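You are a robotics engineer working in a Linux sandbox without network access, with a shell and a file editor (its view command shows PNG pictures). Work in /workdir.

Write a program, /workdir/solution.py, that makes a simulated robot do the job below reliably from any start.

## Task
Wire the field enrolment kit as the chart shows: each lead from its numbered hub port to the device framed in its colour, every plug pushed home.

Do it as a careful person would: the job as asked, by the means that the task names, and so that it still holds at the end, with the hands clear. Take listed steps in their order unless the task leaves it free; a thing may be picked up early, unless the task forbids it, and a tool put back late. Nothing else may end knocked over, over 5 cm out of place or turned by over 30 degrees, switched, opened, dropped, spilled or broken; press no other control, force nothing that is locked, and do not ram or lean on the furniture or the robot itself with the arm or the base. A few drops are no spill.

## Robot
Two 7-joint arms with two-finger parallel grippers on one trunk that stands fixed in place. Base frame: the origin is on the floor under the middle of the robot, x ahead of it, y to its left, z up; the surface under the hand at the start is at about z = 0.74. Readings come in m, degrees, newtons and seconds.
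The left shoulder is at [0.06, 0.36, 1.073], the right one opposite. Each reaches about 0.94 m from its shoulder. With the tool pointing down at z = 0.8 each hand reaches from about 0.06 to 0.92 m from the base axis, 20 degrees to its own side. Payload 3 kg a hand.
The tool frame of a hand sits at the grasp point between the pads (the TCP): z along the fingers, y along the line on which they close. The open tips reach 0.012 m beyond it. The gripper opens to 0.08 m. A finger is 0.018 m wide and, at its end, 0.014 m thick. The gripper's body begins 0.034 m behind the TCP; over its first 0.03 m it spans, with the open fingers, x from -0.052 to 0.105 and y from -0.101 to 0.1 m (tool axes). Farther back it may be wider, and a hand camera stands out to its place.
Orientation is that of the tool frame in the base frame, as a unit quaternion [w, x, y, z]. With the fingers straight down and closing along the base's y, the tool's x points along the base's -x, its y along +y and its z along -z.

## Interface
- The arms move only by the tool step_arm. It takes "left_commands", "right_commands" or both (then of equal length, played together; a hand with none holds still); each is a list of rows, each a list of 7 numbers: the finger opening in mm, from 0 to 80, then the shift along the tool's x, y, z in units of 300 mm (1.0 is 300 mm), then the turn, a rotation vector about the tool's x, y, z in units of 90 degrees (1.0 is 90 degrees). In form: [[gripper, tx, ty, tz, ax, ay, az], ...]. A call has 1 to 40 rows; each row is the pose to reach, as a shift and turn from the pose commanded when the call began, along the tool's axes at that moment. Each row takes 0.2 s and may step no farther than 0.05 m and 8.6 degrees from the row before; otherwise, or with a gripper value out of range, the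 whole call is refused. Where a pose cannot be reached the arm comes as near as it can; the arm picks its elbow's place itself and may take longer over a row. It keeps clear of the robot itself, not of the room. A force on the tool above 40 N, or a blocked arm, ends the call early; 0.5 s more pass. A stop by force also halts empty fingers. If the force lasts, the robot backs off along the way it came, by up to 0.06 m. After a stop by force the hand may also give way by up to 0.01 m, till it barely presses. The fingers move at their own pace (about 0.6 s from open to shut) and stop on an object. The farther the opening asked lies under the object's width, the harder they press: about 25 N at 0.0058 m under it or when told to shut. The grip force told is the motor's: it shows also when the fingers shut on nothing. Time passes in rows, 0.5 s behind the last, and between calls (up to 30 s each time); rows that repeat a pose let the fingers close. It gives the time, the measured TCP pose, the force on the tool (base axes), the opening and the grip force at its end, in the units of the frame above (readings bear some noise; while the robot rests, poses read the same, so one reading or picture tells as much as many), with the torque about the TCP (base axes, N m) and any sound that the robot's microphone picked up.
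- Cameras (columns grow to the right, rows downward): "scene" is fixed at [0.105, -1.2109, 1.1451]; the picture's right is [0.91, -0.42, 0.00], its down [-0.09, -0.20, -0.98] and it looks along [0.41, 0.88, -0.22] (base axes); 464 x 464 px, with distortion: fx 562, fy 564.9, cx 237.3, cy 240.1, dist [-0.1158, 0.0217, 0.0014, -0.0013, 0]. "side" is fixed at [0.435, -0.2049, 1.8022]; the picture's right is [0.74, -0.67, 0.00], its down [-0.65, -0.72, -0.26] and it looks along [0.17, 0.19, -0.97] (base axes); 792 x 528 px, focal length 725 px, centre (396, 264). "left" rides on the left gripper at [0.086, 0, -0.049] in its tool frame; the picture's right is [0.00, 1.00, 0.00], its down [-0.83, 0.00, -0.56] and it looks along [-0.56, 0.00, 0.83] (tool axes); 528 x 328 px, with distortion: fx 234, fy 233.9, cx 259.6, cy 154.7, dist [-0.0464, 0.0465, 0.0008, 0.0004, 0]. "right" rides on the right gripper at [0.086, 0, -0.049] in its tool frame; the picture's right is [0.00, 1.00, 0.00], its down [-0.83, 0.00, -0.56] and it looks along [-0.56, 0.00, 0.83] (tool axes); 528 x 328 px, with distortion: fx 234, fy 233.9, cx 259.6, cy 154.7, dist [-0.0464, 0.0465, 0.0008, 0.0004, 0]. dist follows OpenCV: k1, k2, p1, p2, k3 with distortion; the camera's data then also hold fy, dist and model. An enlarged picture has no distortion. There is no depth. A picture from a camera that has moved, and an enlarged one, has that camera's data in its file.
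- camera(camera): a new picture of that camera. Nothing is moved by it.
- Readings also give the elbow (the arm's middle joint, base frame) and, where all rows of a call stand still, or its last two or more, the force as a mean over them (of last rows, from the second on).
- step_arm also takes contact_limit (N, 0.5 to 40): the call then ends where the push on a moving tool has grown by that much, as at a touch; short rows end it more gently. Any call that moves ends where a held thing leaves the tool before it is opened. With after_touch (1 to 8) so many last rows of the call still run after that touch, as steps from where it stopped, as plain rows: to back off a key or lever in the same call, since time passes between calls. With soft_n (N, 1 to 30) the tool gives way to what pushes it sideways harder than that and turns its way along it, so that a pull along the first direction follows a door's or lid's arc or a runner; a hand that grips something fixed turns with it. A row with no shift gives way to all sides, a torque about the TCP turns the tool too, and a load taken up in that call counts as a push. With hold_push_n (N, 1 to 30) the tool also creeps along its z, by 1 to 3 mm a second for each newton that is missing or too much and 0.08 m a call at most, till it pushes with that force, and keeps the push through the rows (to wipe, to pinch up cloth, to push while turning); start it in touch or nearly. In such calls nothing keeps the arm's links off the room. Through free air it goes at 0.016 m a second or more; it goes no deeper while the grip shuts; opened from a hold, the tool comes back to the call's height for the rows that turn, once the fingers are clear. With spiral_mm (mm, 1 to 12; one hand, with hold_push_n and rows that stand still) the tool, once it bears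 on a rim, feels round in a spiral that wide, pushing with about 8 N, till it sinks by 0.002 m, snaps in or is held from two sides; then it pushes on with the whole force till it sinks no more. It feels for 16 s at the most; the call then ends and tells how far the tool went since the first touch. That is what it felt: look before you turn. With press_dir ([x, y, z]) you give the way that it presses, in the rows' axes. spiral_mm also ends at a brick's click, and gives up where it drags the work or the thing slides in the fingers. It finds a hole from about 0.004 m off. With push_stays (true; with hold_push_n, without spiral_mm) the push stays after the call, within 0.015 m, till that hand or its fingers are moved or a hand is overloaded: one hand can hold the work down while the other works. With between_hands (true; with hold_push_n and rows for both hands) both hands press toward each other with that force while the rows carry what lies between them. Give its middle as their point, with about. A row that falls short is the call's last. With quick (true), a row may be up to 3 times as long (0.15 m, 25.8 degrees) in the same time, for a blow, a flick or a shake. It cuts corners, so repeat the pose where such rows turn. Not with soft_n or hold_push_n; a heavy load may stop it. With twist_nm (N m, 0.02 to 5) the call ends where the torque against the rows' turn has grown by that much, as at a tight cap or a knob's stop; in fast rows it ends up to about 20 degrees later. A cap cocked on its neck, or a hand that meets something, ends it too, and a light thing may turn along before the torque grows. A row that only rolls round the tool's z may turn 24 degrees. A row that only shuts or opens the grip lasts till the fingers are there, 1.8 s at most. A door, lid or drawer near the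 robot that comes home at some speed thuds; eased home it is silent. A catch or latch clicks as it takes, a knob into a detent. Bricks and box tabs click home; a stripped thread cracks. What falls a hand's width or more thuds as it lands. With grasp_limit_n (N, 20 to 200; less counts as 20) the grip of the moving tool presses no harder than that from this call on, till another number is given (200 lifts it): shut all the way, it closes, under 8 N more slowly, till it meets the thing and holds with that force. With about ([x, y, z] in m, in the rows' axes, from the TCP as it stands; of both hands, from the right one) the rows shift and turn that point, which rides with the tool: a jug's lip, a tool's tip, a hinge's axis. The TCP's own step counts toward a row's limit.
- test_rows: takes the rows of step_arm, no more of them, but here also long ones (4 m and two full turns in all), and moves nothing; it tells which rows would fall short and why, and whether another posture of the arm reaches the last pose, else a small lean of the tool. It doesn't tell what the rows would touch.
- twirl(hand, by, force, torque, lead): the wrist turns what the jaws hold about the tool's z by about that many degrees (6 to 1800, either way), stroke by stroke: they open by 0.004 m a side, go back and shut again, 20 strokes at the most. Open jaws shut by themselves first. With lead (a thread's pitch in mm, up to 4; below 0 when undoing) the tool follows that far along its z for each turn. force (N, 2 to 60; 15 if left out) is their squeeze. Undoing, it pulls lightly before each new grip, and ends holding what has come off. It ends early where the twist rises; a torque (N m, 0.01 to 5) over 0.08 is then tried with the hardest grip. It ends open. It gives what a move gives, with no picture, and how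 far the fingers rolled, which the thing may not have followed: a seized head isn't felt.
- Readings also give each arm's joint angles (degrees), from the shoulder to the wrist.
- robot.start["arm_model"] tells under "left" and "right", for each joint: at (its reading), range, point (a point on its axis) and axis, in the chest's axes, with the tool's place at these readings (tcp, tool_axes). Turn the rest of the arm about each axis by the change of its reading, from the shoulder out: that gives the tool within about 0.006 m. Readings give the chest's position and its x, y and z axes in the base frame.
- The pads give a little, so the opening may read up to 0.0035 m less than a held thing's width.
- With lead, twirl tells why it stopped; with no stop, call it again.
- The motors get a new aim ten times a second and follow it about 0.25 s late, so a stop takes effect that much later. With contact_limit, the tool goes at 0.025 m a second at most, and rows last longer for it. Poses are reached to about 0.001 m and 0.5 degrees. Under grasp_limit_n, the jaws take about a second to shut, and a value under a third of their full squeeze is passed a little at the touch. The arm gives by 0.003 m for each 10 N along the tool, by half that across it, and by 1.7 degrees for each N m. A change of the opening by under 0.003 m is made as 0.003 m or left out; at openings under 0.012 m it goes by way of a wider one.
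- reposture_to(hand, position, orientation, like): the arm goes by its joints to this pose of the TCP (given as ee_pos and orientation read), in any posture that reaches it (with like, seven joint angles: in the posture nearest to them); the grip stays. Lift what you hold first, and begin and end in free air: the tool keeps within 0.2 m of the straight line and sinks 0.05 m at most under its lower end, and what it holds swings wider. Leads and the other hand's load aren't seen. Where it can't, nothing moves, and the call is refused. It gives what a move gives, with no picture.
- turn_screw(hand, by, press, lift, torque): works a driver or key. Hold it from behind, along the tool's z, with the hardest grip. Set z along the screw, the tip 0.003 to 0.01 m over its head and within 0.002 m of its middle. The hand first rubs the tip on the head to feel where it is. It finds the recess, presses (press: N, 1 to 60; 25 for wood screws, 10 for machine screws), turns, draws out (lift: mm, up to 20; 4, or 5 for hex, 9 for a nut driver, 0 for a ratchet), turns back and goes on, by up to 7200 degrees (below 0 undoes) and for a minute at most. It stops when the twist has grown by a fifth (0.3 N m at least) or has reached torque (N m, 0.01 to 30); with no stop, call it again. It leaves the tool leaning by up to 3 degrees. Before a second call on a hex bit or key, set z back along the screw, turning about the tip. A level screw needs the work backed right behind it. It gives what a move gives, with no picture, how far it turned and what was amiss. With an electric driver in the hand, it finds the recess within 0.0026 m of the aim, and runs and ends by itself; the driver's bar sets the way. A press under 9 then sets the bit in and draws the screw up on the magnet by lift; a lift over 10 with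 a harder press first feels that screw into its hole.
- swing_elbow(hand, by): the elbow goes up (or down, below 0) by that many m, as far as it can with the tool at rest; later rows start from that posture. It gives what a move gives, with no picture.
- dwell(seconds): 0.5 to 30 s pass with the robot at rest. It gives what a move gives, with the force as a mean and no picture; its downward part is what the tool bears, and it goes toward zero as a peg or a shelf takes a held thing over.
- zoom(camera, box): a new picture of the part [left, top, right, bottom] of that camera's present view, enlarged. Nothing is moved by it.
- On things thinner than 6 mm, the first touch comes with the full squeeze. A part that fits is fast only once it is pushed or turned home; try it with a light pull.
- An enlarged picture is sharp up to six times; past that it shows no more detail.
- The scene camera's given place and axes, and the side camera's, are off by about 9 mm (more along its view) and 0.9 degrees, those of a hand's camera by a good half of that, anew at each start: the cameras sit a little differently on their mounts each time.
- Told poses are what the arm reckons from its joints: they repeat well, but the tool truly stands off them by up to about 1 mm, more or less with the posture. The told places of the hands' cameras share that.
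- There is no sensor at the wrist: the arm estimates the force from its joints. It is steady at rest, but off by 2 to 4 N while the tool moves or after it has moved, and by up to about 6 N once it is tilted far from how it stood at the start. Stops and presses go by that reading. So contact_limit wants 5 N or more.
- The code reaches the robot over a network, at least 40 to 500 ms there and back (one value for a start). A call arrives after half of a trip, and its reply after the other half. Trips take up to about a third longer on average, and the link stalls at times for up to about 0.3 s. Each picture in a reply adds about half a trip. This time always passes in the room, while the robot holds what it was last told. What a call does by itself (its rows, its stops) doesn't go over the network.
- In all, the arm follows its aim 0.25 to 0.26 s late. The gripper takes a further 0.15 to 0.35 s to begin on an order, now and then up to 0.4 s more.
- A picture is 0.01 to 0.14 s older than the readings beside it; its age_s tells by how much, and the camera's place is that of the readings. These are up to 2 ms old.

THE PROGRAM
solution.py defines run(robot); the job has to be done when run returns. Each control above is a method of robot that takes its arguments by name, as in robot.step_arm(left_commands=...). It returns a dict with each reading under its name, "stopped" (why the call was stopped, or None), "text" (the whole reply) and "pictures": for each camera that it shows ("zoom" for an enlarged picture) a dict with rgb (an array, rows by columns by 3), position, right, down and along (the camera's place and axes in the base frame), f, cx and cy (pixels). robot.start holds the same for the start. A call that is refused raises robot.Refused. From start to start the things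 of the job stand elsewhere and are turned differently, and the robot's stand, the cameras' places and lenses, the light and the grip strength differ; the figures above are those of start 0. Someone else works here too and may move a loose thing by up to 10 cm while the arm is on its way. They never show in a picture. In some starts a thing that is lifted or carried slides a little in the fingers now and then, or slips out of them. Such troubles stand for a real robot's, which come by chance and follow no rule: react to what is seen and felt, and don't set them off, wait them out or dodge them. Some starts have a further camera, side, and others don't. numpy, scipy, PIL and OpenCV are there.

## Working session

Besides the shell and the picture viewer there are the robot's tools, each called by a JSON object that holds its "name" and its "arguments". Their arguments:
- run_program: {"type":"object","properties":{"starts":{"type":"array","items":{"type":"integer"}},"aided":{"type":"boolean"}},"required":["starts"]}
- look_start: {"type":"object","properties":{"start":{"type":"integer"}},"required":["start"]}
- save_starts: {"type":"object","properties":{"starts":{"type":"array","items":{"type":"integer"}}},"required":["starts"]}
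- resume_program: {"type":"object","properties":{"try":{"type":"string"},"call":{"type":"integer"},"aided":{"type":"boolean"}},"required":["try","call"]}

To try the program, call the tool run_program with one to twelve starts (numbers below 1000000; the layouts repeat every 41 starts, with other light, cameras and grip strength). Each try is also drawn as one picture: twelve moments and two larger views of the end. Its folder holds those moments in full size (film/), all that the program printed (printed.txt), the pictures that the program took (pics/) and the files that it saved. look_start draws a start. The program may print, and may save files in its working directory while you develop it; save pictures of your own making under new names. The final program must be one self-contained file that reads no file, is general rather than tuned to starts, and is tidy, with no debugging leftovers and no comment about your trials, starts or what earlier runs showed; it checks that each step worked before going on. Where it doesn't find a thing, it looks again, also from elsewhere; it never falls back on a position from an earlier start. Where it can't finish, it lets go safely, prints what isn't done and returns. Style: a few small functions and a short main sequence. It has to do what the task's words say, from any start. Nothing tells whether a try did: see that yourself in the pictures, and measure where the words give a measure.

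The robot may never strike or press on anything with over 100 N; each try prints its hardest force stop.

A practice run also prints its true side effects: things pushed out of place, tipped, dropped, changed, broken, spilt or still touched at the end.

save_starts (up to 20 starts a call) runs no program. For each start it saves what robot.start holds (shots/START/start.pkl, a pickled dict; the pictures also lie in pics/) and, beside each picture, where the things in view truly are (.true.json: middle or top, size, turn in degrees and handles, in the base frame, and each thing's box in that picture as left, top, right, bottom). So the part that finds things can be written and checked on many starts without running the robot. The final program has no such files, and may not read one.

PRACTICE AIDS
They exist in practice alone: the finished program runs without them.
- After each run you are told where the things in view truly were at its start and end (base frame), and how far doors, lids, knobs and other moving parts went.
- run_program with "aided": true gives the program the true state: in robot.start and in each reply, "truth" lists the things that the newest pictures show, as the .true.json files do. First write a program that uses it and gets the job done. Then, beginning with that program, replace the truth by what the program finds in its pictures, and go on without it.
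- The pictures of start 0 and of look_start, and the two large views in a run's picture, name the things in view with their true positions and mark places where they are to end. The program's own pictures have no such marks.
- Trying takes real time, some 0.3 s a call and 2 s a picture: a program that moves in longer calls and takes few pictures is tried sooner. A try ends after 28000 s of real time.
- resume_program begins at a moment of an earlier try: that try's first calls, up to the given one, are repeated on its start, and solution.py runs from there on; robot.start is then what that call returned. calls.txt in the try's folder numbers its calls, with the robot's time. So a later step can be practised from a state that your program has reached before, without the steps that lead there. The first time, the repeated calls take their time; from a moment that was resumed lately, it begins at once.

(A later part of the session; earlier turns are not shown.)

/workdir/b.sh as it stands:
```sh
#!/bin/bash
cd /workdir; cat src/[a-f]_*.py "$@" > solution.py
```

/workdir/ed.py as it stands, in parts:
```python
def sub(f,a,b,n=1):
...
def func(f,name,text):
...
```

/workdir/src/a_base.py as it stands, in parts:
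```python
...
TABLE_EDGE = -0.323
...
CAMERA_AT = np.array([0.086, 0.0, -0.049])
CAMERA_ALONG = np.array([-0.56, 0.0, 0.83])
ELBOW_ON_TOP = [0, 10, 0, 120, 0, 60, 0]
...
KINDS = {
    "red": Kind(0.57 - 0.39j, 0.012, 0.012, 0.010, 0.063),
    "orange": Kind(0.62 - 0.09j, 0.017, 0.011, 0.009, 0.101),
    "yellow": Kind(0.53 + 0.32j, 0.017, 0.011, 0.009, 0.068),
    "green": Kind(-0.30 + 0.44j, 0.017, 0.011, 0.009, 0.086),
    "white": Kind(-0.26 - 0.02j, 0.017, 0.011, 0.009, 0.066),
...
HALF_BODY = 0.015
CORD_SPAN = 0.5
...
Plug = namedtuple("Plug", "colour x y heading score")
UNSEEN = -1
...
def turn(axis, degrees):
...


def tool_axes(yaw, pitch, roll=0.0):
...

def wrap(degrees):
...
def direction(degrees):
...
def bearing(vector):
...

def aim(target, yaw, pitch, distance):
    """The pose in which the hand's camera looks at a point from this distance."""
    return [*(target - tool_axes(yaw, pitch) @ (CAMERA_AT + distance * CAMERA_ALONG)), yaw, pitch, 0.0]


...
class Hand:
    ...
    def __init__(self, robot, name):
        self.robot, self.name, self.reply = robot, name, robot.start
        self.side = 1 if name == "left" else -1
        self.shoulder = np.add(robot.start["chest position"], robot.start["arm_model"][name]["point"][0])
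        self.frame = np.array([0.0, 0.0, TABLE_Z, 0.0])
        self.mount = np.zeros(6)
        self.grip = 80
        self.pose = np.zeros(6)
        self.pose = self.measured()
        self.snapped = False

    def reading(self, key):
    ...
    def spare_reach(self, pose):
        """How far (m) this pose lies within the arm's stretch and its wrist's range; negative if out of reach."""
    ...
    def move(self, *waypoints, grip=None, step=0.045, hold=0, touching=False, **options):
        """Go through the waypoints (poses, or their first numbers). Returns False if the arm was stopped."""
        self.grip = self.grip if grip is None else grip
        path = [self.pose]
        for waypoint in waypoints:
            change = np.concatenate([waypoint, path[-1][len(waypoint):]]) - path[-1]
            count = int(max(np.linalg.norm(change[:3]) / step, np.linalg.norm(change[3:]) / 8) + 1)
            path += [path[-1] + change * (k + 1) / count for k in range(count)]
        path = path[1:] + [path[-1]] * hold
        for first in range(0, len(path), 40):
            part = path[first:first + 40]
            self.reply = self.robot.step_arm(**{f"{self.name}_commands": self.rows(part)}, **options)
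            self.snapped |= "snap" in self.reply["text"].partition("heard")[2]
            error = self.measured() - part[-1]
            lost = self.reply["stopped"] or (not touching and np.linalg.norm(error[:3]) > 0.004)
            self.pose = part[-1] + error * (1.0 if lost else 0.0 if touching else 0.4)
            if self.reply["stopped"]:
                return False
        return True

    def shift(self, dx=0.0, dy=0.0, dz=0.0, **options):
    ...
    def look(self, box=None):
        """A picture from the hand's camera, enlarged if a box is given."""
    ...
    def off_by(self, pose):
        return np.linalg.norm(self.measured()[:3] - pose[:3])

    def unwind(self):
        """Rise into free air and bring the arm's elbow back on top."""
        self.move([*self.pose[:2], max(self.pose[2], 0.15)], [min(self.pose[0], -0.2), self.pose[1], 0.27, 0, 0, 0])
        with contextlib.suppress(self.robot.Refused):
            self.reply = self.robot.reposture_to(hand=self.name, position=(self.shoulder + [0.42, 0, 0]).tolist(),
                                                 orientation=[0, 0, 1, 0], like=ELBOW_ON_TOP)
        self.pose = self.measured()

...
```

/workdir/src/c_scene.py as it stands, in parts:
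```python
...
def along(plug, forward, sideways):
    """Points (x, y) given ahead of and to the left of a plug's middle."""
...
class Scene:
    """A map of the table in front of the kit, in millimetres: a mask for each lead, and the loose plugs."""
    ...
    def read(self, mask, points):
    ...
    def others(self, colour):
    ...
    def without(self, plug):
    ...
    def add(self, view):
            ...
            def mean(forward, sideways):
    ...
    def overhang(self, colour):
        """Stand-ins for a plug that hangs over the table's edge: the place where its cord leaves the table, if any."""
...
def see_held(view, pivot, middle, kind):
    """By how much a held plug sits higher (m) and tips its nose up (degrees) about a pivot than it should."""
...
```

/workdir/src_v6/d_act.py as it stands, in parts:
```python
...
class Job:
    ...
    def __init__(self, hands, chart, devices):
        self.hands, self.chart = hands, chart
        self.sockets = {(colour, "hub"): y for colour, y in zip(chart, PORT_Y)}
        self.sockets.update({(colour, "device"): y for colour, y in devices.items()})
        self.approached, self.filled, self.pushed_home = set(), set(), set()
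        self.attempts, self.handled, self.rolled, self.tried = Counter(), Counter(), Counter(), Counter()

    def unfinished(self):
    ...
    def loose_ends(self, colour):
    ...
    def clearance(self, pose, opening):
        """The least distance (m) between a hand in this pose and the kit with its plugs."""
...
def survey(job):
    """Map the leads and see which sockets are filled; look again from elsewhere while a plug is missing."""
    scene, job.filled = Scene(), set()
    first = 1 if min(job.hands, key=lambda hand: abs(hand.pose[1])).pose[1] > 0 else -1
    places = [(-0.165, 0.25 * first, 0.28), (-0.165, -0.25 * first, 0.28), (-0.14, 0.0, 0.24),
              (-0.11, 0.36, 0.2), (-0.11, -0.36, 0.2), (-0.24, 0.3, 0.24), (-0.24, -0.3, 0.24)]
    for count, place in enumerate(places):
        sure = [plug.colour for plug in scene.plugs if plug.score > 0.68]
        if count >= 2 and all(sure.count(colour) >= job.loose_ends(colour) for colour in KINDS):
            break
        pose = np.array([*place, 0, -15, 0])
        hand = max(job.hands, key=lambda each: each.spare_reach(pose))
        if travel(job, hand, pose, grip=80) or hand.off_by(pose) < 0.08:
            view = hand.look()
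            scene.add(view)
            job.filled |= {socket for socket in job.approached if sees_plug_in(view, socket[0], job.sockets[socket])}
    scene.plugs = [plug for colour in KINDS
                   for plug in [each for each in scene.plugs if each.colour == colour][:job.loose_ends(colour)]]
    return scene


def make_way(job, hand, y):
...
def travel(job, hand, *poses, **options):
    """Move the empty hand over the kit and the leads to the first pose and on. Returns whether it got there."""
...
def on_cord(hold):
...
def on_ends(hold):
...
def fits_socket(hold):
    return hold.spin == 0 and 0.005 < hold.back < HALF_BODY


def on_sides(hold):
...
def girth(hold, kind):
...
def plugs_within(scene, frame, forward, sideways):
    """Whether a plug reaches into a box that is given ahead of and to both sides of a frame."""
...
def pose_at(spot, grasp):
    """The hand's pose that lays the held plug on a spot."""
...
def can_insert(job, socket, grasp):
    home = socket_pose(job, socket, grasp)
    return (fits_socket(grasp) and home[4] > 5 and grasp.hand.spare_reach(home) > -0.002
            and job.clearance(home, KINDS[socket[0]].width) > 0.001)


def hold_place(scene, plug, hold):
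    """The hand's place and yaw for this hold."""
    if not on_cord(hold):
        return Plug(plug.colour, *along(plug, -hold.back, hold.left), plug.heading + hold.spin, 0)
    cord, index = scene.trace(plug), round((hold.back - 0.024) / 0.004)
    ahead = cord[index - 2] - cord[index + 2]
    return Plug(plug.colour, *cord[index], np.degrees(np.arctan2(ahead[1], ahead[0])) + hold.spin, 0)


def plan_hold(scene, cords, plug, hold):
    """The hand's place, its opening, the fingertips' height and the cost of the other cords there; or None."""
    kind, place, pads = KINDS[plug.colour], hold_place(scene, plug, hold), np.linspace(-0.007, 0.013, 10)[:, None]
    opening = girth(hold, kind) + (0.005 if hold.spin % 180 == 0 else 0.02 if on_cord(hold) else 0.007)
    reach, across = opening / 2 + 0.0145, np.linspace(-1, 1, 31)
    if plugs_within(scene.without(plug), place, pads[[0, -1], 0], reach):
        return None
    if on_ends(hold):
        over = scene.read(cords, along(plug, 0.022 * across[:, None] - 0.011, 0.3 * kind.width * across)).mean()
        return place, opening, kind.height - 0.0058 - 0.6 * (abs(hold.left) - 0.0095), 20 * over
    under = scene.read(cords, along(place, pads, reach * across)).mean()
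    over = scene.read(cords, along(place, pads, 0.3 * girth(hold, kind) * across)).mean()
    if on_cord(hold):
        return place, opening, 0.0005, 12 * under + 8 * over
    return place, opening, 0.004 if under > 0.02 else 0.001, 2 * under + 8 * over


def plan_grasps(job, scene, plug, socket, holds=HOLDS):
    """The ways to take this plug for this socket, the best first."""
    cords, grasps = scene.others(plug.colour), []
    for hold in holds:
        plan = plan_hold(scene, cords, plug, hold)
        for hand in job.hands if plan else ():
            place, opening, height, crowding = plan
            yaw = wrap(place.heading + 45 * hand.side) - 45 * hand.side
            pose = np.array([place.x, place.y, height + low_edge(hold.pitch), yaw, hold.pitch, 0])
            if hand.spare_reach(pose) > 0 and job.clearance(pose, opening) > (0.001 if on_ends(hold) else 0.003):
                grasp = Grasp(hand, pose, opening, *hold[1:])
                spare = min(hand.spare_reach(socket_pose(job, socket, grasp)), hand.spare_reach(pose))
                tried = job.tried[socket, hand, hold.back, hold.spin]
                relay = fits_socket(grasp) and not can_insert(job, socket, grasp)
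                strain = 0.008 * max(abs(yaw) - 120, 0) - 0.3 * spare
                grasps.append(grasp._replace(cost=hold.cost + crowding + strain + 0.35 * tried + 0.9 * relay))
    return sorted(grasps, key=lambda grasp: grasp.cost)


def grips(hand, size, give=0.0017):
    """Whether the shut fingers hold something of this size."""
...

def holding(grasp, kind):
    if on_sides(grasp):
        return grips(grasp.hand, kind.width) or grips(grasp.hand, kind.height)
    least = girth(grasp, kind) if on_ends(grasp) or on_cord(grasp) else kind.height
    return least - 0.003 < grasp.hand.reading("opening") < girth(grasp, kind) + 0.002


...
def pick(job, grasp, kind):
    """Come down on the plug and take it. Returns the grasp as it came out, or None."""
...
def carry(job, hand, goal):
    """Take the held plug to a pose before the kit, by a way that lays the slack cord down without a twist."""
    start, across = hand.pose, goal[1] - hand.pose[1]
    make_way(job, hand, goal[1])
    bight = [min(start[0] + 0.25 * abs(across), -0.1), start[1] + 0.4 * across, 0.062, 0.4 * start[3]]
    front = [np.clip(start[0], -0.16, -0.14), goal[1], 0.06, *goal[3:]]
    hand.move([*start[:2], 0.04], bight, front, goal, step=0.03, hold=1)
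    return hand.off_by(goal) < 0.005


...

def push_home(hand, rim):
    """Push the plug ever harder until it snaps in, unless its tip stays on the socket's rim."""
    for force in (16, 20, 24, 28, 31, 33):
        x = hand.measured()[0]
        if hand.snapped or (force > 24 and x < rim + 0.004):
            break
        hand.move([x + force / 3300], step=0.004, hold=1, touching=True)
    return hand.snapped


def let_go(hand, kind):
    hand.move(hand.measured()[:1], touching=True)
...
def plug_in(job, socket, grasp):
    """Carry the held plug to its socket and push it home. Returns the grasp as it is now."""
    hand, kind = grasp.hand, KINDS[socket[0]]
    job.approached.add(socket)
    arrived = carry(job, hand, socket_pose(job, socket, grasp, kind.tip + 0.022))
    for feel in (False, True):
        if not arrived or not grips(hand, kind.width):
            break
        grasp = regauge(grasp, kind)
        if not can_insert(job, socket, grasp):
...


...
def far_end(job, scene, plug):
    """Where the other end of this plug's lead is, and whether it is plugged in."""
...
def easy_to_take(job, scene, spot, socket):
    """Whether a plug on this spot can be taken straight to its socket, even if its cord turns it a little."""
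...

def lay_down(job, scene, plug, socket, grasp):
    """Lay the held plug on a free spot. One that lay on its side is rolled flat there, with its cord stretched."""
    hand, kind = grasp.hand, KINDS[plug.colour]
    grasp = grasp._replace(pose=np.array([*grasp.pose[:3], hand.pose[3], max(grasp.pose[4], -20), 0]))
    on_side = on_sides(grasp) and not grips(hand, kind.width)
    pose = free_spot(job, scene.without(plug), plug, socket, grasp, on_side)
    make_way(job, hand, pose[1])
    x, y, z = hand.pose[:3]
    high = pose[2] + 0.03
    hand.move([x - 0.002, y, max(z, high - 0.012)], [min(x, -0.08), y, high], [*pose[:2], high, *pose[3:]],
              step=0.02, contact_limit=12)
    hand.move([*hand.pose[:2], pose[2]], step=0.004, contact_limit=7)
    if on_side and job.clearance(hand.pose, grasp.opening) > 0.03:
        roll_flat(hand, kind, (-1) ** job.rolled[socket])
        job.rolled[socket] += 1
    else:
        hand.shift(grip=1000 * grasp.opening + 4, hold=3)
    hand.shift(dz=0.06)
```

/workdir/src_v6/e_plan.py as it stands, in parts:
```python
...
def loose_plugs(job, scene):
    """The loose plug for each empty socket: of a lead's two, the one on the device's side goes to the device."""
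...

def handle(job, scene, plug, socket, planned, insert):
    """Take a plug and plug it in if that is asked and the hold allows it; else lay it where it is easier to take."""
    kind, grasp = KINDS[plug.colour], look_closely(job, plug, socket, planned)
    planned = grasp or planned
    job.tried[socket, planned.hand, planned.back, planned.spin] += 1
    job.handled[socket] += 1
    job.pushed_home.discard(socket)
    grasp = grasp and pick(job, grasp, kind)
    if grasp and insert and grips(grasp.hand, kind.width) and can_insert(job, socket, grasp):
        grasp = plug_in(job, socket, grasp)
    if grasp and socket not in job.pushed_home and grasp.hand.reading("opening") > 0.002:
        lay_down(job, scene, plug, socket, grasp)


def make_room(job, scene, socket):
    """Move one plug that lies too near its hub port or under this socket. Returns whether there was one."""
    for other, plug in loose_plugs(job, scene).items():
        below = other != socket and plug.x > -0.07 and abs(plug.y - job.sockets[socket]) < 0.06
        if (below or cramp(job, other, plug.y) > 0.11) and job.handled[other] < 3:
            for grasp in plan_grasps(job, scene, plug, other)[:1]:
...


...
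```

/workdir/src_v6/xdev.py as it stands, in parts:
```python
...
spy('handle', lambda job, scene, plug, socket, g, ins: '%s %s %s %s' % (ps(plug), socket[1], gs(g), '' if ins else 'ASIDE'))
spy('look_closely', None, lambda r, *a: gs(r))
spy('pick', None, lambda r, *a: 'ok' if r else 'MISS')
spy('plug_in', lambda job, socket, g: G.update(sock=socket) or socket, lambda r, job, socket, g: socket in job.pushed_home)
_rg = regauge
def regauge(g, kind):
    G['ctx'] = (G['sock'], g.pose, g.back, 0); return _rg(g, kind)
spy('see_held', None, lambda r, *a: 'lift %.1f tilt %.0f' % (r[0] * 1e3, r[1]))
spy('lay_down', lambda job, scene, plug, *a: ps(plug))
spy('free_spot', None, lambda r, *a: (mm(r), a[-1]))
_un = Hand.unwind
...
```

```bash
cd /workdir && cat src/b_kit.py && cat dv.py sm.py lg.sh ends.py && ls runs | tail -15
```

```text
# ---------------------------------------------------------------- finding the kit

def match_hub(view):
    """The best match (score, x, y) of the hub's white strip with its seven ports."""
    strip = np.zeros((21, 150), np.float32)
    strip[4:17, 7:143] = 1
    for port in range(7):
        strip[9:12, 15 + 19 * port:21 + 19 * port] = 0
    ys, zs = np.arange(-0.9, 0.9, 0.002), PORT_Z + 0.002 * np.arange(-10, 11)
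    matches = []
    for x in np.arange(0.35, 1.0, 0.003):
        face = np.ascontiguousarray(view.sample(mesh(x, ys, zs)).mean(2).T)
        whole = cv2.matchTemplate(face, strip, cv2.TM_CCOEFF_NORMED)[0]
        ports = cv2.matchTemplate(face[9:12, 9:-9], strip[9:12, 9:-9], cv2.TM_CCOEFF_NORMED)[0]
        scores = np.minimum(whole, ports)
        matches.append((scores.max(), x, ys[scores.argmax() + 75]))
    return max(matches)


def find_hub(robot, hands):
    """Set both hands' frames roughly on the hub, looking from other places if the first pictures miss it."""
    best = max(match_hub(View(robot.start["pictures"][hand.name], hand.frame, hand.mount)) for hand in hands)
    for x, y in ((0.35, 0.1), (0.5, 0.1), (0.35, 0.45), (0.5, 0.45)):
        for hand, other in (hands, hands[::-1]):
            if best[0] < 0.6:
                other.park()
                hand.move([x, y * hand.side, 0.3, 0, 5, 0], hold=1)
                best = max(best, match_hub(hand.look()))
    for hand in hands:
        hand.set_frame([best[1], best[2], TABLE_Z, 0.0])
    return best[0] > 0.5


def see_ports(view):
    """The pixels of the hub's ports, as (port index, pixel) pairs: dark spots on the white strip."""
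    pitch = 0.0004
    ys, zs = np.arange(-0.16, 0.16, pitch), PORT_Z + np.arange(-0.032, 0.032, pitch)
    face = cv2.GaussianBlur(view.sample(mesh(0.0, ys, zs)).mean(2), (0, 0), 0.8)
    strip = np.minimum(ndimage.grey_closing(face, (61, 1)), ndimage.grey_closing(face, (1, 33)))
    dark = (strip - face) / (strip + 5)
    labels, _ = ndimage.label(dark > 0.3)
    found = []
    for index, box in enumerate(ndimage.find_objects(labels), 1):
        spot = labels == index
        width, height = (pitch * (side.stop - side.start) for side in box)
        if (0.005 < width < 0.019 and 0.004 < height < 0.013 and spot[box].mean() > 0.68
                and strip[spot].mean() > 0.5 * np.percentile(face, 90)):
            weight = np.clip((dark - 0.15) / 0.25, 0, 1) * ndimage.binary_dilation(spot, iterations=3)
            y, z = np.array([ys[0], zs[0]]) + pitch * np.array(ndimage.center_of_mass(weight))
            port = np.abs(PORT_Y - y).argmin()
            if abs(PORT_Y[port] - y) < 0.016 and abs(z - PORT_Z) < 0.02:
                found.append((port, view.project([0.0, y, z])))
    return found


def calibrate(hand):
    """Look at the hub from several sides and fit the kit's frame and the camera's mounting to its ports."""
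    pictures, start = [], np.concatenate([hand.frame, hand.mount])
    spread = np.array([0.03, 0.03, 0.0005, 0.03, 0.006, 0.006, 0.006, 0.6, 0.6, 0.6])

    def misfit(state):
        errors = [View(picture, state[:4], state[4:]).project(mesh(0.0, PORT_Y, PORT_Z))[list(ports)] - pixels
                  for picture, ports, pixels in pictures]
        return np.concatenate([error.ravel() / 0.4 for error in errors] + [(state - start) / spread])

    for yaw, pitch, distance in ((0, 15, 0.31), (-35, 15, 0.22), (0, 3, 0.22), (0, 27, 0.21), (35, 15, 0.22),
                                 (20, 27, 0.28), (-20, 27, 0.28)):
        pose = aim([0.0, 0.0, PORT_Z + 0.01], yaw * hand.side, pitch, distance)
        if len(pictures) < 5 and hand.spare_reach(pose) > 0 and hand.move(pose, grip=80, hold=2):
            view = hand.look([100, 30, 420, 229])
            found = see_ports(view)
            if len(found) >= 4:
                pictures.append((view.picture, *zip(*found)))
                state = optimize.least_squares(misfit, start, loss="soft_l1", x_scale=spread).x
                hand.mount = state[4:]
                hand.set_frame(state[:4])
    return len(pictures) >= 3


def chroma(rgb, table):
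    """Colours against the table's: hue and strength as a complex number, and the brightness."""
    ratio = (rgb + 4) / (table + 4)
    light = ratio.mean(-1)
    red, green, blue = np.moveaxis(ratio, -1, 0)
    return ((red - blue) / 2 ** 0.5 + 1j * (2 * green - red - blue) / 6 ** 0.5) / light, light


def table_colour(view):
    colours = view.sample(mesh(np.arange(-0.3, -0.02, 0.005), np.arange(-0.5, 0.5, 0.005), 0.0)).reshape(-1, 3)
    return np.median(colours[colours[:, 0] > 1.25 * colours[:, 2]], 0)


def name_colours(tints):
    """Give each of these tints the name of a different lead; also returns the worst mismatch."""
    known = np.array([kind.tint for kind in KINDS.values()])
    mismatch = np.abs(np.asarray(tints)[:, None] - known)
    rows, columns = optimize.linear_sum_assignment(mismatch ** 2)
    return [list(KINDS)[column] for column in columns], mismatch[rows, columns].max(initial=0)


def see_chart(view):
    """The colours of the chart's bars from the first line down, or None."""
    ys, zs = np.arange(-0.17, 0.17, 0.001), np.arange(0.30, 0.06, -0.001)
    sheet = view.sample(mesh(0.075, ys, zs) + np.outer(zs, [0.45, 0, 0]))
    paper = np.median(sheet.reshape(-1, 3), 0)
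    bars = ndimage.binary_opening(np.abs(chroma(sheet, paper)[0]) > 0.25, np.ones((80, 4)))
    labels, count = ndimage.label(bars.sum(0) > 80)
    if count != len(KINDS) - 1:
        return None
    lines = np.array(ndimage.center_of_mass(bars.sum(0), labels, range(1, count + 1)))[:, 0]
    across = np.flatnonzero(bars.sum(1) > 0.5 * bars.sum(1).max())
    spacing = np.median(np.diff(lines))
    if np.diff(lines).max() > 1.5 * spacing:
        white = lines[np.diff(lines).argmax()] + spacing
    else:
        numbers = sheet[across[-1] + 3:across[-1] + 25].mean((0, 2))
        white = min(lines[0] - spacing, lines[-1] + spacing, key=lambda line: np.interp(line, range(len(zs)), numbers))
    lines = np.clip(np.sort([*lines, white]), 0, len(zs) - 1).astype(int)
    colours = np.median(sheet[across[10:-10]][:, lines], 0)
    names, mismatch = name_colours(chroma(colours, paper * [1.2, 1.0, 0.82])[0])
    return names if mismatch < 0.45 else None


def read_chart(hand):
    for yaw, pitch, distance in ((0, 35, 0.36), (-15, 30, 0.40), (15, 40, 0.40)):
        hand.move(aim([0.13, 0.0, 0.17], yaw, pitch, distance), hold=1)
        names = see_chart(hand.look())
        if names:
            return names
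    return None


def see_frames(view, side):
    """The coloured frames on the devices at one side of the hub, as (score, y, tint)."""
    pitch = 0.0005
    ys, zs = side * np.arange(0.15, 0.50, pitch), PORT_Z + np.arange(-0.024, 0.024, pitch)
    face = cv2.GaussianBlur(view.sample(mesh(0.0, ys, zs)), (0, 0), 1.0)
    shade, contrasts, colours = np.log(face + 20), [], []
    for axis, offset, size in ((0, 35, (4, 44, 1)), (1, 25, (64, 4, 1))):
        line = ndimage.uniform_filter(shade, size)
        ridge = [line - np.roll(line, step, axis) for step in (-6, 6)]
        ridge = np.where(ridge[0] * ridge[1] > 0, (ridge[0] + ridge[1]) / 2, 0)
        contrasts += [np.roll(ridge, step, axis) for step in (-offset, offset)]
        colours += [np.roll(ndimage.uniform_filter(face, size), step, axis) for step in (-offset, offset)]
    mean = np.mean(contrasts, 0)
    strength = np.linalg.norm(mean, axis=-1)
    score = np.min(np.sum(contrasts * mean, -1), 0) / (strength + 1e-6)
    score[:, :28] = score[:, -28:] = 0
    frames = []
    for i, j in np.argwhere((score == ndimage.maximum_filter(score, (101, 101))) & (score > 0.09)):
        weight = np.maximum(strength[i - 4:i + 5, j - 4:j + 5] - 0.7 * strength[i, j], 0)
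        if weight.shape == (9, 9):
            tint = chroma(np.median([colour[i, j] for colour in colours], 0), table_colour(view))[0]
            frames.append((score[i, j], ys[i] + side * pitch * (ndimage.center_of_mass(weight)[0] - 4), tint))
    return frames


def nearest_hand(hands, pose):
    """The hand that reaches this pose best; the others make way."""
    hand = max(hands, key=lambda each: each.spare_reach(np.array(pose)))
    return take_turn(hands, hand)


def take_turn(hands, hand):
    for other in hands:
        if other is not hand:
            other.park()
    return hand


def find_devices(hands):
    """The y of each colour's device socket, or None."""
    frames = []
    for yaw, pitch, distance in ((0, 18, 0.23), (0, 28, 0.28), (15, 22, 0.26)):
        for side in (1, -1):
            pose = aim([0.0, 0.31 * side, 0.05], yaw * side, pitch, distance)
            hand = nearest_hand(hands, pose)
            hand.move(pose, hold=2)
            frames += see_frames(hand.look([80, 5, 440, 229]), side)
        found = {}
        for _, y, tint in sorted(frames, key=lambda frame: -frame[0]):
            if len(found) < len(KINDS) and all(abs(y - known) > 0.06 for known in found):
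                found[y] = tint
        names, mismatch = name_colours(list(found.values()))
        if len(found) == len(KINDS) and mismatch < 0.5:
            return dict(zip(names, found))
    return None
import pickle, numpy as np, cv2, glob
import solution as S
def V(f):
    d=pickle.load(open(f,'rb')); v=S.View(d[0],d[1],d[2]); v.d=d; return v
def u8(a): return np.ascontiguousarray(np.clip(a,0,255).astype(np.uint8)[...,::-1])
def sheet(ims,cols,out='v/m.png'):
    ims=list(ims)
    H=max(i.shape[0] for i in ims); W=max(i.shape[1] for i in ims)
    ims=[np.pad(i,((0,H-i.shape[0]),(0,W-i.shape[1]),(0,0))) for i in ims]
    while len(ims)%cols: ims.append(ims[0]*0)
    cv2.imwrite(out,np.vstack([np.hstack(ims[i:i+cols]) for i in range(0,len(ims),cols)]))
def tk(v,name=None):
    "truth in kit frame"
    out=[]
    for t in v.d[5] or []:
        if 'plug' in t['name']:
            c=S.turn('z',-v.d[1][3])@(np.array(t['centre'])-v.d[1][:3]); out.append((t['name'].split()[0],c,S.wrap(t['yaw']+90-v.d[1][3]),t['tilt']))
    return out
class FakeRobot:
    def __init__(s,n=0): s.start=pickle.load(open('shots/%d/start.pkl'%n,'rb'))
def load(run,n,start=None):
    "job and scene at survey n"
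    run=sorted(glob.glob('runs/%s*'%run))[0]; start=int(run.split('start')[1])%41 if start is None else start
    num=lambda f:int(f.split('/')[-1][1:].split('_')[0].split('.')[0])
    st=pickle.load(open(run+'/s%03d.pkl'%n,'rb')); r=FakeRobot(start); hands=[]
    for name,frame,mount in st['hands']:
        h=S.Hand(r,name); h.mount=mount; h.set_frame(frame); hands.append(h)
    job=S.Job(hands,st['chart'],{c:y for (c,e),y in st['sockets'].items() if e=='device'}); job.filled=set(st['done']); job.pushed_home=set(st['done'])
    prev=max([num(f) for f in glob.glob(run+'/s[0-9]*.pkl') if num(f)<n],default=-1)
    views=[V(p) for p in sorted(glob.glob(run+'/p*_survey.pkl'),key=num) if prev<num(p)<=n]
    sc=S.Scene()
    for v in views: sc.add(v)
    return job,sc,views
#!/usr/bin/env python3
"""sm.py run [colour filter]: one line per attempt"""
import sys,re,glob
flt=sys.argv[2:] 
for r in sorted(glob.glob('runs/%s'%sys.argv[1]) or glob.glob('runs/%s*'%sys.argv[1])):
    if not glob.glob(r+'/log.txt'): continue
    out=[];cur=None
    for l in open(r+'/log.txt'):
        m=re.match(r'\[(\d+) t=(\d+) r=(\d+)\] (.*)',l)
        if not m: continue
        n,t,rr,x=m.groups(); x=x.strip()
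        if x.startswith('handle'):
            a=re.match(r'handle (\S+ \S+ \S+) (\S+)\) (\w+) (\w) \(.*\) (b\S+ s\S+ c\S+) ?(\w*)',x); cur=['%s %s) %s %s %s %s'%(n,a[1],a[3][:3],a[4],a[5],a[6])]; out.append(cur)
        elif x.startswith('reseat'): cur=[n+' '+x]; out.append(cur)
        elif cur is None: continue
        elif x.startswith('look_closely -> None'): cur.append('NOLOOK')
        elif x.startswith('pick -> MISS'): cur.append('MISS')
        elif x.startswith('see_held'): cur.append('h'+x.split('lift ')[1].replace(' tilt ','/'))
        elif x.startswith('plug_in ->'): cur.append('IN' if 'True' in x else 'FAIL')
        elif x.startswith('free_spot'): cur.append('lay'+('(side)' if 'True' in x else ''))
        elif x.startswith('roll_flat'): cur.append('rolled%.1f'%(1e3*float(x.split('->')[1])))
        elif x.startswith('>') and ('force' in x or 'blocked' in x): cur.append('FORCE')
        elif x.startswith('>') and ('left the' in x or 'slip' in x or 'thud' in x): cur.append('SLIP')
        elif x.startswith('>') and 'out of reach' in x and 'reach' not in cur: cur.append('reach')
    print('==',r,len(out),'attempts; real',rr,'s')
    for c in out:
        if not flt or any(f in ' '.join(c) for f in flt): print('  ',' '.join(c))
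#!/bin/bash
# lg.sh RUN [from to]: condensed log
cd /workdir; for r in $([ -d runs/$1 ] && echo runs/$1 || ls -d runs/$1*); do [ -d $r ] || continue; echo "== $r"; awk -F'[[ ]' -v a=${2:-0} -v b=${3:-99999} '!/^\[/ || ($2>=a && $2<=b)' $([ -f $r/log.txt ] && echo $r/log.txt || echo $r/printed.txt) | sed -E 's/ t=[0-9]+ r=([0-9]+)\]/ \1]/; s/\.0([ )])/\1/g; s/ +/ /g' | cut -c1-${W:-230}; done
"last survey of each start of a batch"
import sys
from dv import *
num=lambda f:int(f.split('/')[-1][1:].split('_')[0].split('.')[0])
r=.001/float(sys.argv[1]); xs=np.arange(.04,-.34,-r); ys=np.arange(.56,-.56,-r); P=S.mesh(xs,ys,.0055); ims=[]
items=[]
for a in sys.argv[2:]:
    run,_,n=a.partition(':'); items+=[(x,n) for x in (glob.glob('runs/'+run) or sorted(glob.glob('runs/%s*'%run)))]
for run,n in items:
    ss=sorted(map(num,glob.glob(run+'/s[0-9]*.pkl')))
    if not ss: continue
    n=max(k for k in ss if k<=int(n)) if n else ss[-1]; prev=max([k for k in ss if k<n],default=-1)
    im=np.zeros(P.shape,np.float32); best=np.full(P.shape[:2],9.)
    for p in [p for p in sorted(glob.glob(run+'/p*_survey.pkl'),key=num) if prev<num(p)<=n][:2]:
        v=V(p); t=v.sample(P); d=np.where(t.sum(2)>0,np.linalg.norm(P-v.origin,axis=-1),9); m=d<best; im[m]=t[m]; best=np.minimum(best,d)
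    im=u8(im*min(1.6,150/np.median(im[...,1])))
    for p in pickle.load(open(run+'/s%03d.pkl'%n,'rb'))['plugs']:
        p=S.Plug(*p); q=lambda a:(int((.56-a[1])/r),int((.04-a[0])/r)); a,b=S.along(p,0,0),S.along(p,.03,0)
        cv2.line(im,q(a),q(b),(0,0,0),1); cv2.circle(im,q(a),2,(0,0,0),-1)
    cv2.putText(im,run[5:]+':%d'%n,(3,14),0,.5,(0,255,255),1); ims.append(im)
sheet(ims,2)
024_start39
024_start4
024_start5
025_start11
025_start12
025_start14
025_start19
025_start2
025_start25
025_start37
025_start38
025_start6
025_start7
025_start8
025_start9
```

View /workdir/start0/pics/000_side.png

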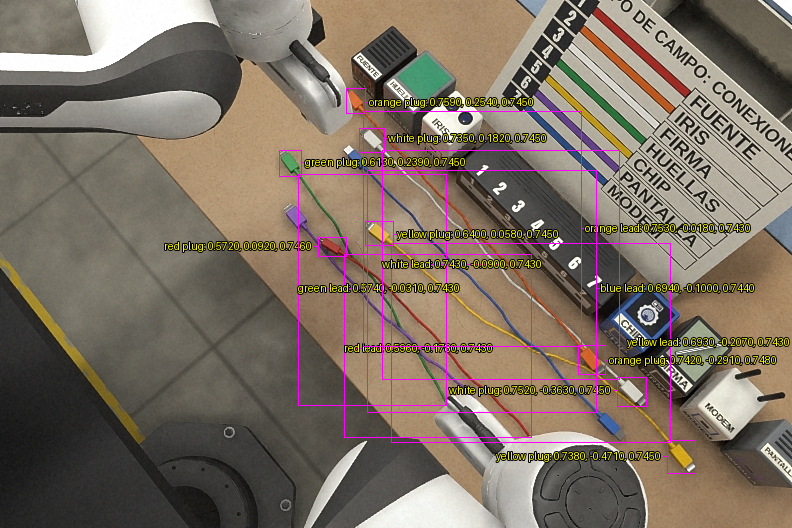

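```bash
cd /workdir && cat > e1.py <<'EOF'
from ed import *
# ---- 1: Hand
sub('a','''def aim(target''','''def extent(change):
    """The size of a change of pose, with a degree counted as a millimetre."""
    return np.linalg.norm(change * [1, 1, 1, 0.001, 0.001, 0.001])


def aim(target''')
sub('a','''            error = self.measured() - part[-1]
            lost = self.reply["stopped"] or (not touching and np.linalg.norm(error[:3]) > 0.004)
            self.pose = part[-1] + error * (1.0 if lost else 0.0 if touching else 0.4)
            if self.reply["stopped"]:
                return False
        return True
''','''            error = self.measured((self.pose[3] + part[-1][3]) / 2) - part[-1]
            lost = self.reply["stopped"] or (not touching and extent(error) > 0.004)
            self.pose = part[-1] + error * (1.0 if lost else 0.0 if touching else 0.4)
            if lost:
                break
        return not self.reply["stopped"]
''')
func('a','measured','''
    def measured(self, near=None):
        """The pose as read, with its yaw within half a turn of the given or else the commanded one."""
        near, to_kit = self.pose[3] if near is None else near, turn("z", -self.frame[3])
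        axes = to_kit @ Rotation.from_quat(np.roll(self.reading("orientation"), -1)).as_matrix()
        yaw, roll, pitch = Rotation.from_matrix(axes @ tool_axes(0, 0)).as_euler("ZXY", degrees=True)
        place = to_kit @ (self.reading("ee_pos") - self.frame[:3])
        return np.array([*place, near + wrap(yaw - near), -pitch, roll])
''')
sub('a','''        self.pose = np.zeros(6)
        self.pose = self.measured()
''','''        self.pose = self.measured(0.0)
''')
sub('a','''return np.linalg.norm(self.measured()[:3] - pose[:3])''','''return extent(self.measured() - pose)''')
sub('a','''like=ELBOW_ON_TOP)
        self.pose = self.measured()''','''like=ELBOW_ON_TOP)
            self.pose = self.measured(0.0)''')
# ---- 2: regauge
func('d','regauge','''
def regauge(job, socket, grasp):
    """The grasp, corrected by a picture of how the plug really sits between the fingers."""
    hand, kind = grasp.hand, KINDS[socket[0]]
    pose = hand.measured()
    pivot = pose[:3] + 0.008 * tool_axes(*pose[3:])[:, 2]
    middle = pose[:3] + [grasp.back, 0, kind.height / 2 - grasp.pose[2]]
    lift, tilt = see_held(hand.look([170, 195, 362, 314]), pivot, middle, kind)
    back, _, up = middle - pivot + turn("y", tilt) @ (pivot - pose[:3] + [0, 0, lift])
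    level = grasp._replace(back=back, pose=np.array([*grasp.pose[:2], kind.height / 2 - up, 0, pose[4] - tilt, 0]))
    if abs(tilt) > (3 if can_insert(job, socket, level) else 6):
        return level
    return grasp._replace(pose=grasp.pose - [0, 0, lift + 0.02 * direction(tilt)[1], 0, 0, 0])
''')
sub('d','grasp = regauge(grasp, kind)','grasp = regauge(job, socket, grasp)')
sub('d','0.005 < hold.back < HALF_BODY','0.004 < hold.back < HALF_BODY')
sub('d','home[4] > 5 and','home[4] > 0 and')
# ---- 3
func('d','push_home','''
def push_home(hand, rim):
    """Push the plug ever harder until it snaps in, unless its tip stays on the socket's rim or it jams."""
    x = -np.inf
    for force in (16, 20, 24, 28, 31, 33, 34, 35, 35):
        before, x = x, hand.measured()[0]
        if hand.snapped or (force > 24 and x < rim + 0.004) or (force > 33 and x < before + 0.0004):
            break
        hand.move([x + force / 3300], step=0.004, hold=1, touching=True)
    return hand.snapped
''')
sub('d','bight, front, goal, step=0.03','bight, front, goal + [-0.01, 0, 0.02, 0, 0, 0], goal, step=0.03')
# ---- 5
func('d','look_closely','''
def look_closely(job, scene, plug, grasp):
    """Look at the plug from close by, if need be twice. Returns the best map of it and the plug, or None if gone."""
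    hand, target = grasp.hand, [*(grasp.pose[:2] + [plug.x, plug.y]) / 2, 0.005]
    close = Scene((max(plug.x - 0.14, -0.37), min(plug.x + 0.14, -0.002)), (plug.y - 0.14, plug.y + 0.14))
    yaw, seen, looks = np.clip(grasp.pose[3], -100, 100), [], 0
    for pose in (aim(target, yaw, -15, 0.21), aim(target, yaw, 10, 0.22), aim(target, 0, 10, 0.22),
                 aim(target, 0, -30, 0.21)):
        if looks == 2 or (seen and seen[0].score > 0.85):
            break
        if hand.spare_reach(pose) > 0 and travel(job, hand, pose, grip=1000 * grasp.opening):
            seen = [each for each in close.add(hand.look([100, 5, 420, 235])).plugs
                    if each.colour == plug.colour and np.hypot(each.x - plug.x, each.y - plug.y) < 0.02]
            looks += 1
    if seen:
        return close, seen[0]
    body = along(plug, np.linspace(-0.01, 0.01, 5)[:, None], np.linspace(-0.004, 0.004, 3))
    gone = looks and plug.score != UNSEEN and close.read(close.masks[plug.colour], body).mean() < 0.3
    return scene, None if gone else plug
''')
sub('a','''        return [*(target - tool_axes(yaw, pitch) @ (CAMERA_AT + distance * CAMERA_ALONG)), yaw, pitch, 0.0]'''[4:],'''    return np.array([*(target - tool_axes(yaw, pitch) @ (CAMERA_AT + distance * CAMERA_ALONG)), yaw, pitch, 0.0])''')
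sub('b','each.spare_reach(np.array(pose))','each.spare_reach(pose)')
# ---- 6
func('d','holding','''
def holding(grasp, kind):
    least = girth(grasp, kind) if on_ends(grasp) or on_cord(grasp) else kind.height
    most = np.hypot(kind.width, kind.height) - 0.001 if on_sides(grasp) else girth(grasp, kind)
    return least - 0.003 < grasp.hand.reading("opening") < most + 0.002
''')
func('e','handle','''
def handle(job, scene, plug, socket, planned, insert):
    """Take a plug and plug it in if that is asked and the hold allows it; else lay it where it is easier to take."""
    kind, (close, seen) = KINDS[plug.colour], look_closely(job, scene, plug, planned)
    grasp = seen and min(plan_grasps(job, close, seen, socket), default=None,
                         key=lambda each: each.cost + 0.2 * (each.hand is not planned.hand))
    chosen, tried = grasp or planned, job.tried[socket]
    tried[chosen.hand, chosen.back, chosen.spin] += 1
    job.pushed_home.discard(socket)
    grasp = grasp and pick(job, grasp, kind)
    if grasp is None:
        return
    for hold in tried:
        tried[hold] /= 2
    if insert and grips(grasp.hand, kind.width) and can_insert(job, socket, grasp):
        grasp = plug_in(job, socket, grasp)
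    if socket not in job.pushed_home and grasp.hand.reading("opening") > 0.002:
        lay_down(job, scene.without(plug), seen, socket, grasp)
''')
sub('d','job.tried[socket, hand, hold.back, hold.spin]','job.tried[socket][hand, hold.back, hold.spin]')
sub('d','''        self.attempts, self.handled, self.rolled, self.tried = Counter(), Counter(), Counter(), Counter()
''','''        self.attempts, self.moved, self.rolled = Counter(), Counter(), Counter()
        self.tried = {socket: Counter() for socket in self.sockets}
''')
# ---- 8
func('d','cramp','''
def cramp(job, socket, plug):
    """By how much a device end lies too far inward: while its hub end is loose, so that the cord will rest in a loop;
    after that, so that the cords to the nearer devices will fall on it."""
    (colour, end), side = socket, np.sign(job.sockets[socket])
    if end == "hub":
        return 0.0
    if (colour, "hub") not in job.filled:
        return max(0.27 - side * (plug.y - job.sockets[colour, "hub"]), 0.0)
    nearer = [side * y for other, y in job.sockets.items()
              if other[1] == "device" and other not in job.filled and 0 < side * y < abs(job.sockets[socket])]
    return max(max(nearer, default=-1) + 0.06 - max(-0.15 - plug.x, 0) - side * plug.y, 0.0)
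''')
func('e','make_room','''
def in_the_way(job, socket, other, plug):
    """Whether the loose plug for another socket had better be moved before this socket is filled."""
    below = other != socket and plug.x > -0.07 and abs(plug.y - job.sockets[socket]) < 0.06
    leeway = 0.11 if (other[0], "hub") not in job.filled else 0.025 if socket[1] == "device" else np.inf
    return below or plug.x < TABLE_EDGE + 0.013 or cramp(job, other, plug) > leeway


def make_room(job, scene, socket):
    """Move one plug that is in the way or at the table's edge, the latter first. Returns whether there was one."""
    for other, plug in sorted(loose_plugs(job, scene).items(), key=lambda item: item[1].x > TABLE_EDGE + 0.013):
        if in_the_way(job, socket, other, plug) and job.moved[other, socket[1]] < 3:
            for grasp in plan_grasps(job, scene, plug, other)[:1]:
                if grasp.cost < 2:
                    job.moved[other, socket[1]] += 1
                    handle(job, scene, plug, other, grasp, False)
                    return True
    return False
''')
sub('d','''    if plugs_within(scene.without(plug), place, pads[[0, -1], 0], reach):
''','''    if plugs_within(scene.without(plug), place, pads[[0, -1], 0], reach) or plug.score == UNSEEN and not on_cord(hold):
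''')
sub('d','''        sure = [plug.colour for plug in scene.plugs if plug.score > 0.68]
''','''        sure = [plug.colour for plug in scene.plugs if plug.score > 0.68] + list(filter(scene.overhang, KINDS))
''')
sub('d','''    scene.plugs = [plug for colour in KINDS
                   for plug in [each for each in scene.plugs if each.colour == colour][:job.loose_ends(colour)]]
''','''    ends = {colour: [plug for plug in scene.plugs if plug.colour == colour] + scene.overhang(colour) for colour in KINDS}
    scene.plugs = [plug for colour in KINDS for plug in ends[colour][:job.loose_ends(colour)]]
''')
sub('d','np.degrees(np.arctan2(ahead[1], ahead[0])) + hold.spin','bearing(ahead) + hold.spin')
# ---- 7, 9, 4
func('d','free_spot','''
def rolling_poses(spot):
    """The hand's poses that turn a plug on this spot about its cord, with the fingertips on its two ends."""
    kind, yaw = KINDS[spot.colour], wrap(2 * spot.heading + 180) / 2
    centre = [*along(spot, kind.tip / 2, 0.0), kind.width / 2]
    return [np.array([*(centre - 0.0166 * tool_axes(yaw, pitch)[:, 2]), yaw, pitch, 0])
            for pitch in np.linspace(34, -40, 11)]


def can_roll(job, hand, spot):
    return all(hand.spare_reach(pose) > 0 and job.clearance(pose, 0.053) > 0.01 for pose in rolling_poses(spot)[::10])


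def free_spot(job, scene, plug, socket, grasp, stretch):
    """A spot for the held plug where it is easy to take again; if asked, to roll over with its cord stretched."""
    hand, (anchor, plugged), spots = grasp.hand, far_end(job, scene, plug), []
    cords, unit = scene.others(plug.colour), np.linspace(-1, 1, 13)
    taut = CORD_SPAN if stretch else np.hypot(plug.x - anchor[0], plug.y - anchor[1])
    for x, y in itertools.product(np.arange(-0.262, -0.11, 0.009), np.arange(-0.51, 0.52, 0.015)):
        span, outward = np.linalg.norm([x, y] - anchor), bearing([x, y] - anchor)
        if (plugged and span > CORD_SPAN) or np.hypot(x - plug.x, y - plug.y) < 0.03:
            continue
        headings = {np.clip(plug.heading, -most, most) for most in (100, 75, 50)} | {np.clip(outward, -100, 100)}
        for heading in {outward} if stretch else headings:
            spot = Plug(plug.colour, x, y, heading, 0)
            under = scene.read(cords, along(spot, 0.03 * unit[:, None], 0.026 * unit)).mean(0)
            way = (0.6 * np.linalg.norm(pose_at(spot, grasp)[:2] - hand.pose[:2])
                   + 0.003 * abs(wrap(heading - plug.heading)))
            lie = ((4 if stretch else 1) * max(taut - span, 0) + 3 * max(span - CORD_SPAN - 0.045, 0)
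                   + 0.004 * max(abs(wrap(heading - outward)) - 60, 0) * (span > 0.4))
            place = under.mean() + 3 * under[3:10].mean() + 5 * cramp(job, socket, spot) + 2 * max(-0.22 - x, 0)
            spots.append((way + lie + place, spot))
    free = []
    for _, spot in sorted(spots):
        pose = pose_at(spot, grasp)
        if (hand.spare_reach(pose) > 0 and job.clearance(pose, grasp.opening) > 0.003
                and not plugs_within(scene, spot, (-0.036 - grasp.back, 0.05 if stretch else 0.036), 0.032)):
            if (not stretch or can_roll(job, hand, spot)) and easy_to_take(job, scene, spot, socket):
                return spot
            free.append(spot)
    return max(free, default=plug, key=lambda spot: stretch and can_roll(job, hand, spot))
''')
func('d','roll_flat','''
def roll_flat(hand, spot, way):
    """Pinch the plug that lies on its side on this spot by its ends, roll it over one way or the other and let go."""
    poses, up = rolling_poses(spot)[::way], np.array([0, 0, 1, 0, 0, 0])
    opening = 1000 * (2 * HALF_BODY + KINDS[spot.colour].tip) + 10
    hand.move(poses[0] + 0.03 * up, poses[0] + 0.012 * up, grip=opening, step=0.02, hold=1)
    hand.move(poses[0], step=0.004, contact_limit=7)
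    if hand.off_by(poses[0]) < 0.006:
        hand.shift(grip=0, hold=1, touching=True)
        if hand.reading("opening") > 0.025:
            hand.move(*(pose + 0.004 * up for pose in poses), hold=1)
            hand.shift(dz=-0.007, step=0.004, contact_limit=7)
        hand.shift(grip=opening, hold=2)
    hand.shift(dz=0.04)
''')
func('d','lay_down','''
def lay_down(job, scene, plug, socket, grasp):
    """Lay the held plug on a free spot. One that lay on its side is rolled flat there, with its cord stretched."""
    hand, (x, y, z) = grasp.hand, grasp.hand.pose[:3]
    grasp = grasp._replace(pose=np.array([*grasp.pose[:3], hand.pose[3], max(grasp.pose[4], -20), 0]))
    on_side = on_sides(grasp) and not grips(hand, KINDS[plug.colour].width)
    pose = pose_at(free_spot(job, scene, plug, socket, grasp, on_side), grasp)
    make_way(job, hand, pose[1])
    passes_cords = any(min(y, pose[1]) - 0.03 < job.sockets[each] < max(y, pose[1]) + 0.03 for each in job.filled)
    clear, high = (-0.115, pose[2] + 0.05) if passes_cords else (-0.08, pose[2] + 0.03)
    if not hand.move([x - 0.002, y, max(z, high - 0.012)], [min(x, clear), y, high], [*pose[:2], high, *pose[3:]],
                     step=0.02, contact_limit=12):
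        back = [min(x, clear), y] - hand.pose[:2]
        hand.shift(*back * 0.04 / max(np.linalg.norm(back), 0.04), step=0.01, contact_limit=12)
    hand.move([*hand.pose[:2], pose[2]], step=0.004, contact_limit=7)
    hand.shift(grip=1000 * grasp.opening + 4, hold=3)
    heading = hand.pose[3] - grasp.spin
    spot = Plug(plug.colour, *(hand.pose[:2] + grasp.back * direction(heading)), heading, 0)
    hand.shift(dz=0.06)
    if on_side and can_roll(job, hand, spot):
        roll_flat(hand, spot, (-1) ** job.rolled[socket])
        job.rolled[socket] += 1
''')
# ---- dev
sub('x',"spy('look_closely', None, lambda r, *a: gs(r))","spy('look_closely', None, lambda r, job, sc, *a: r[1] and ps(r[1]) + (' SURVEY' if r[0] is sc else ''))")
sub('x',"spy('pick', None,","spy('pick', lambda job, g, kind: gs(g),")
sub('x','''def regauge(g, kind):
    G['ctx'] = (G['sock'], g.pose, g.back, 0); return _rg(g, kind)''','''def regauge(job, socket, g):
    G['ctx'] = (socket, g.pose, g.back, 0); return _rg(job, socket, g)''')
sub('x',"(mm(r), a[-1])","(ps(r), a[-1])")
EOF
python3 e1.py && ./b.sh && python3 -c "import solution" && awk 'length>120{print FILENAME": "FNR}' src/[a-e]_*.py; grep -n "\.force()" src/[a-e]_*.py
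```

```text
src/d_act.py: 31
src/d_act.py: 52
src/d_act.py: 80
```

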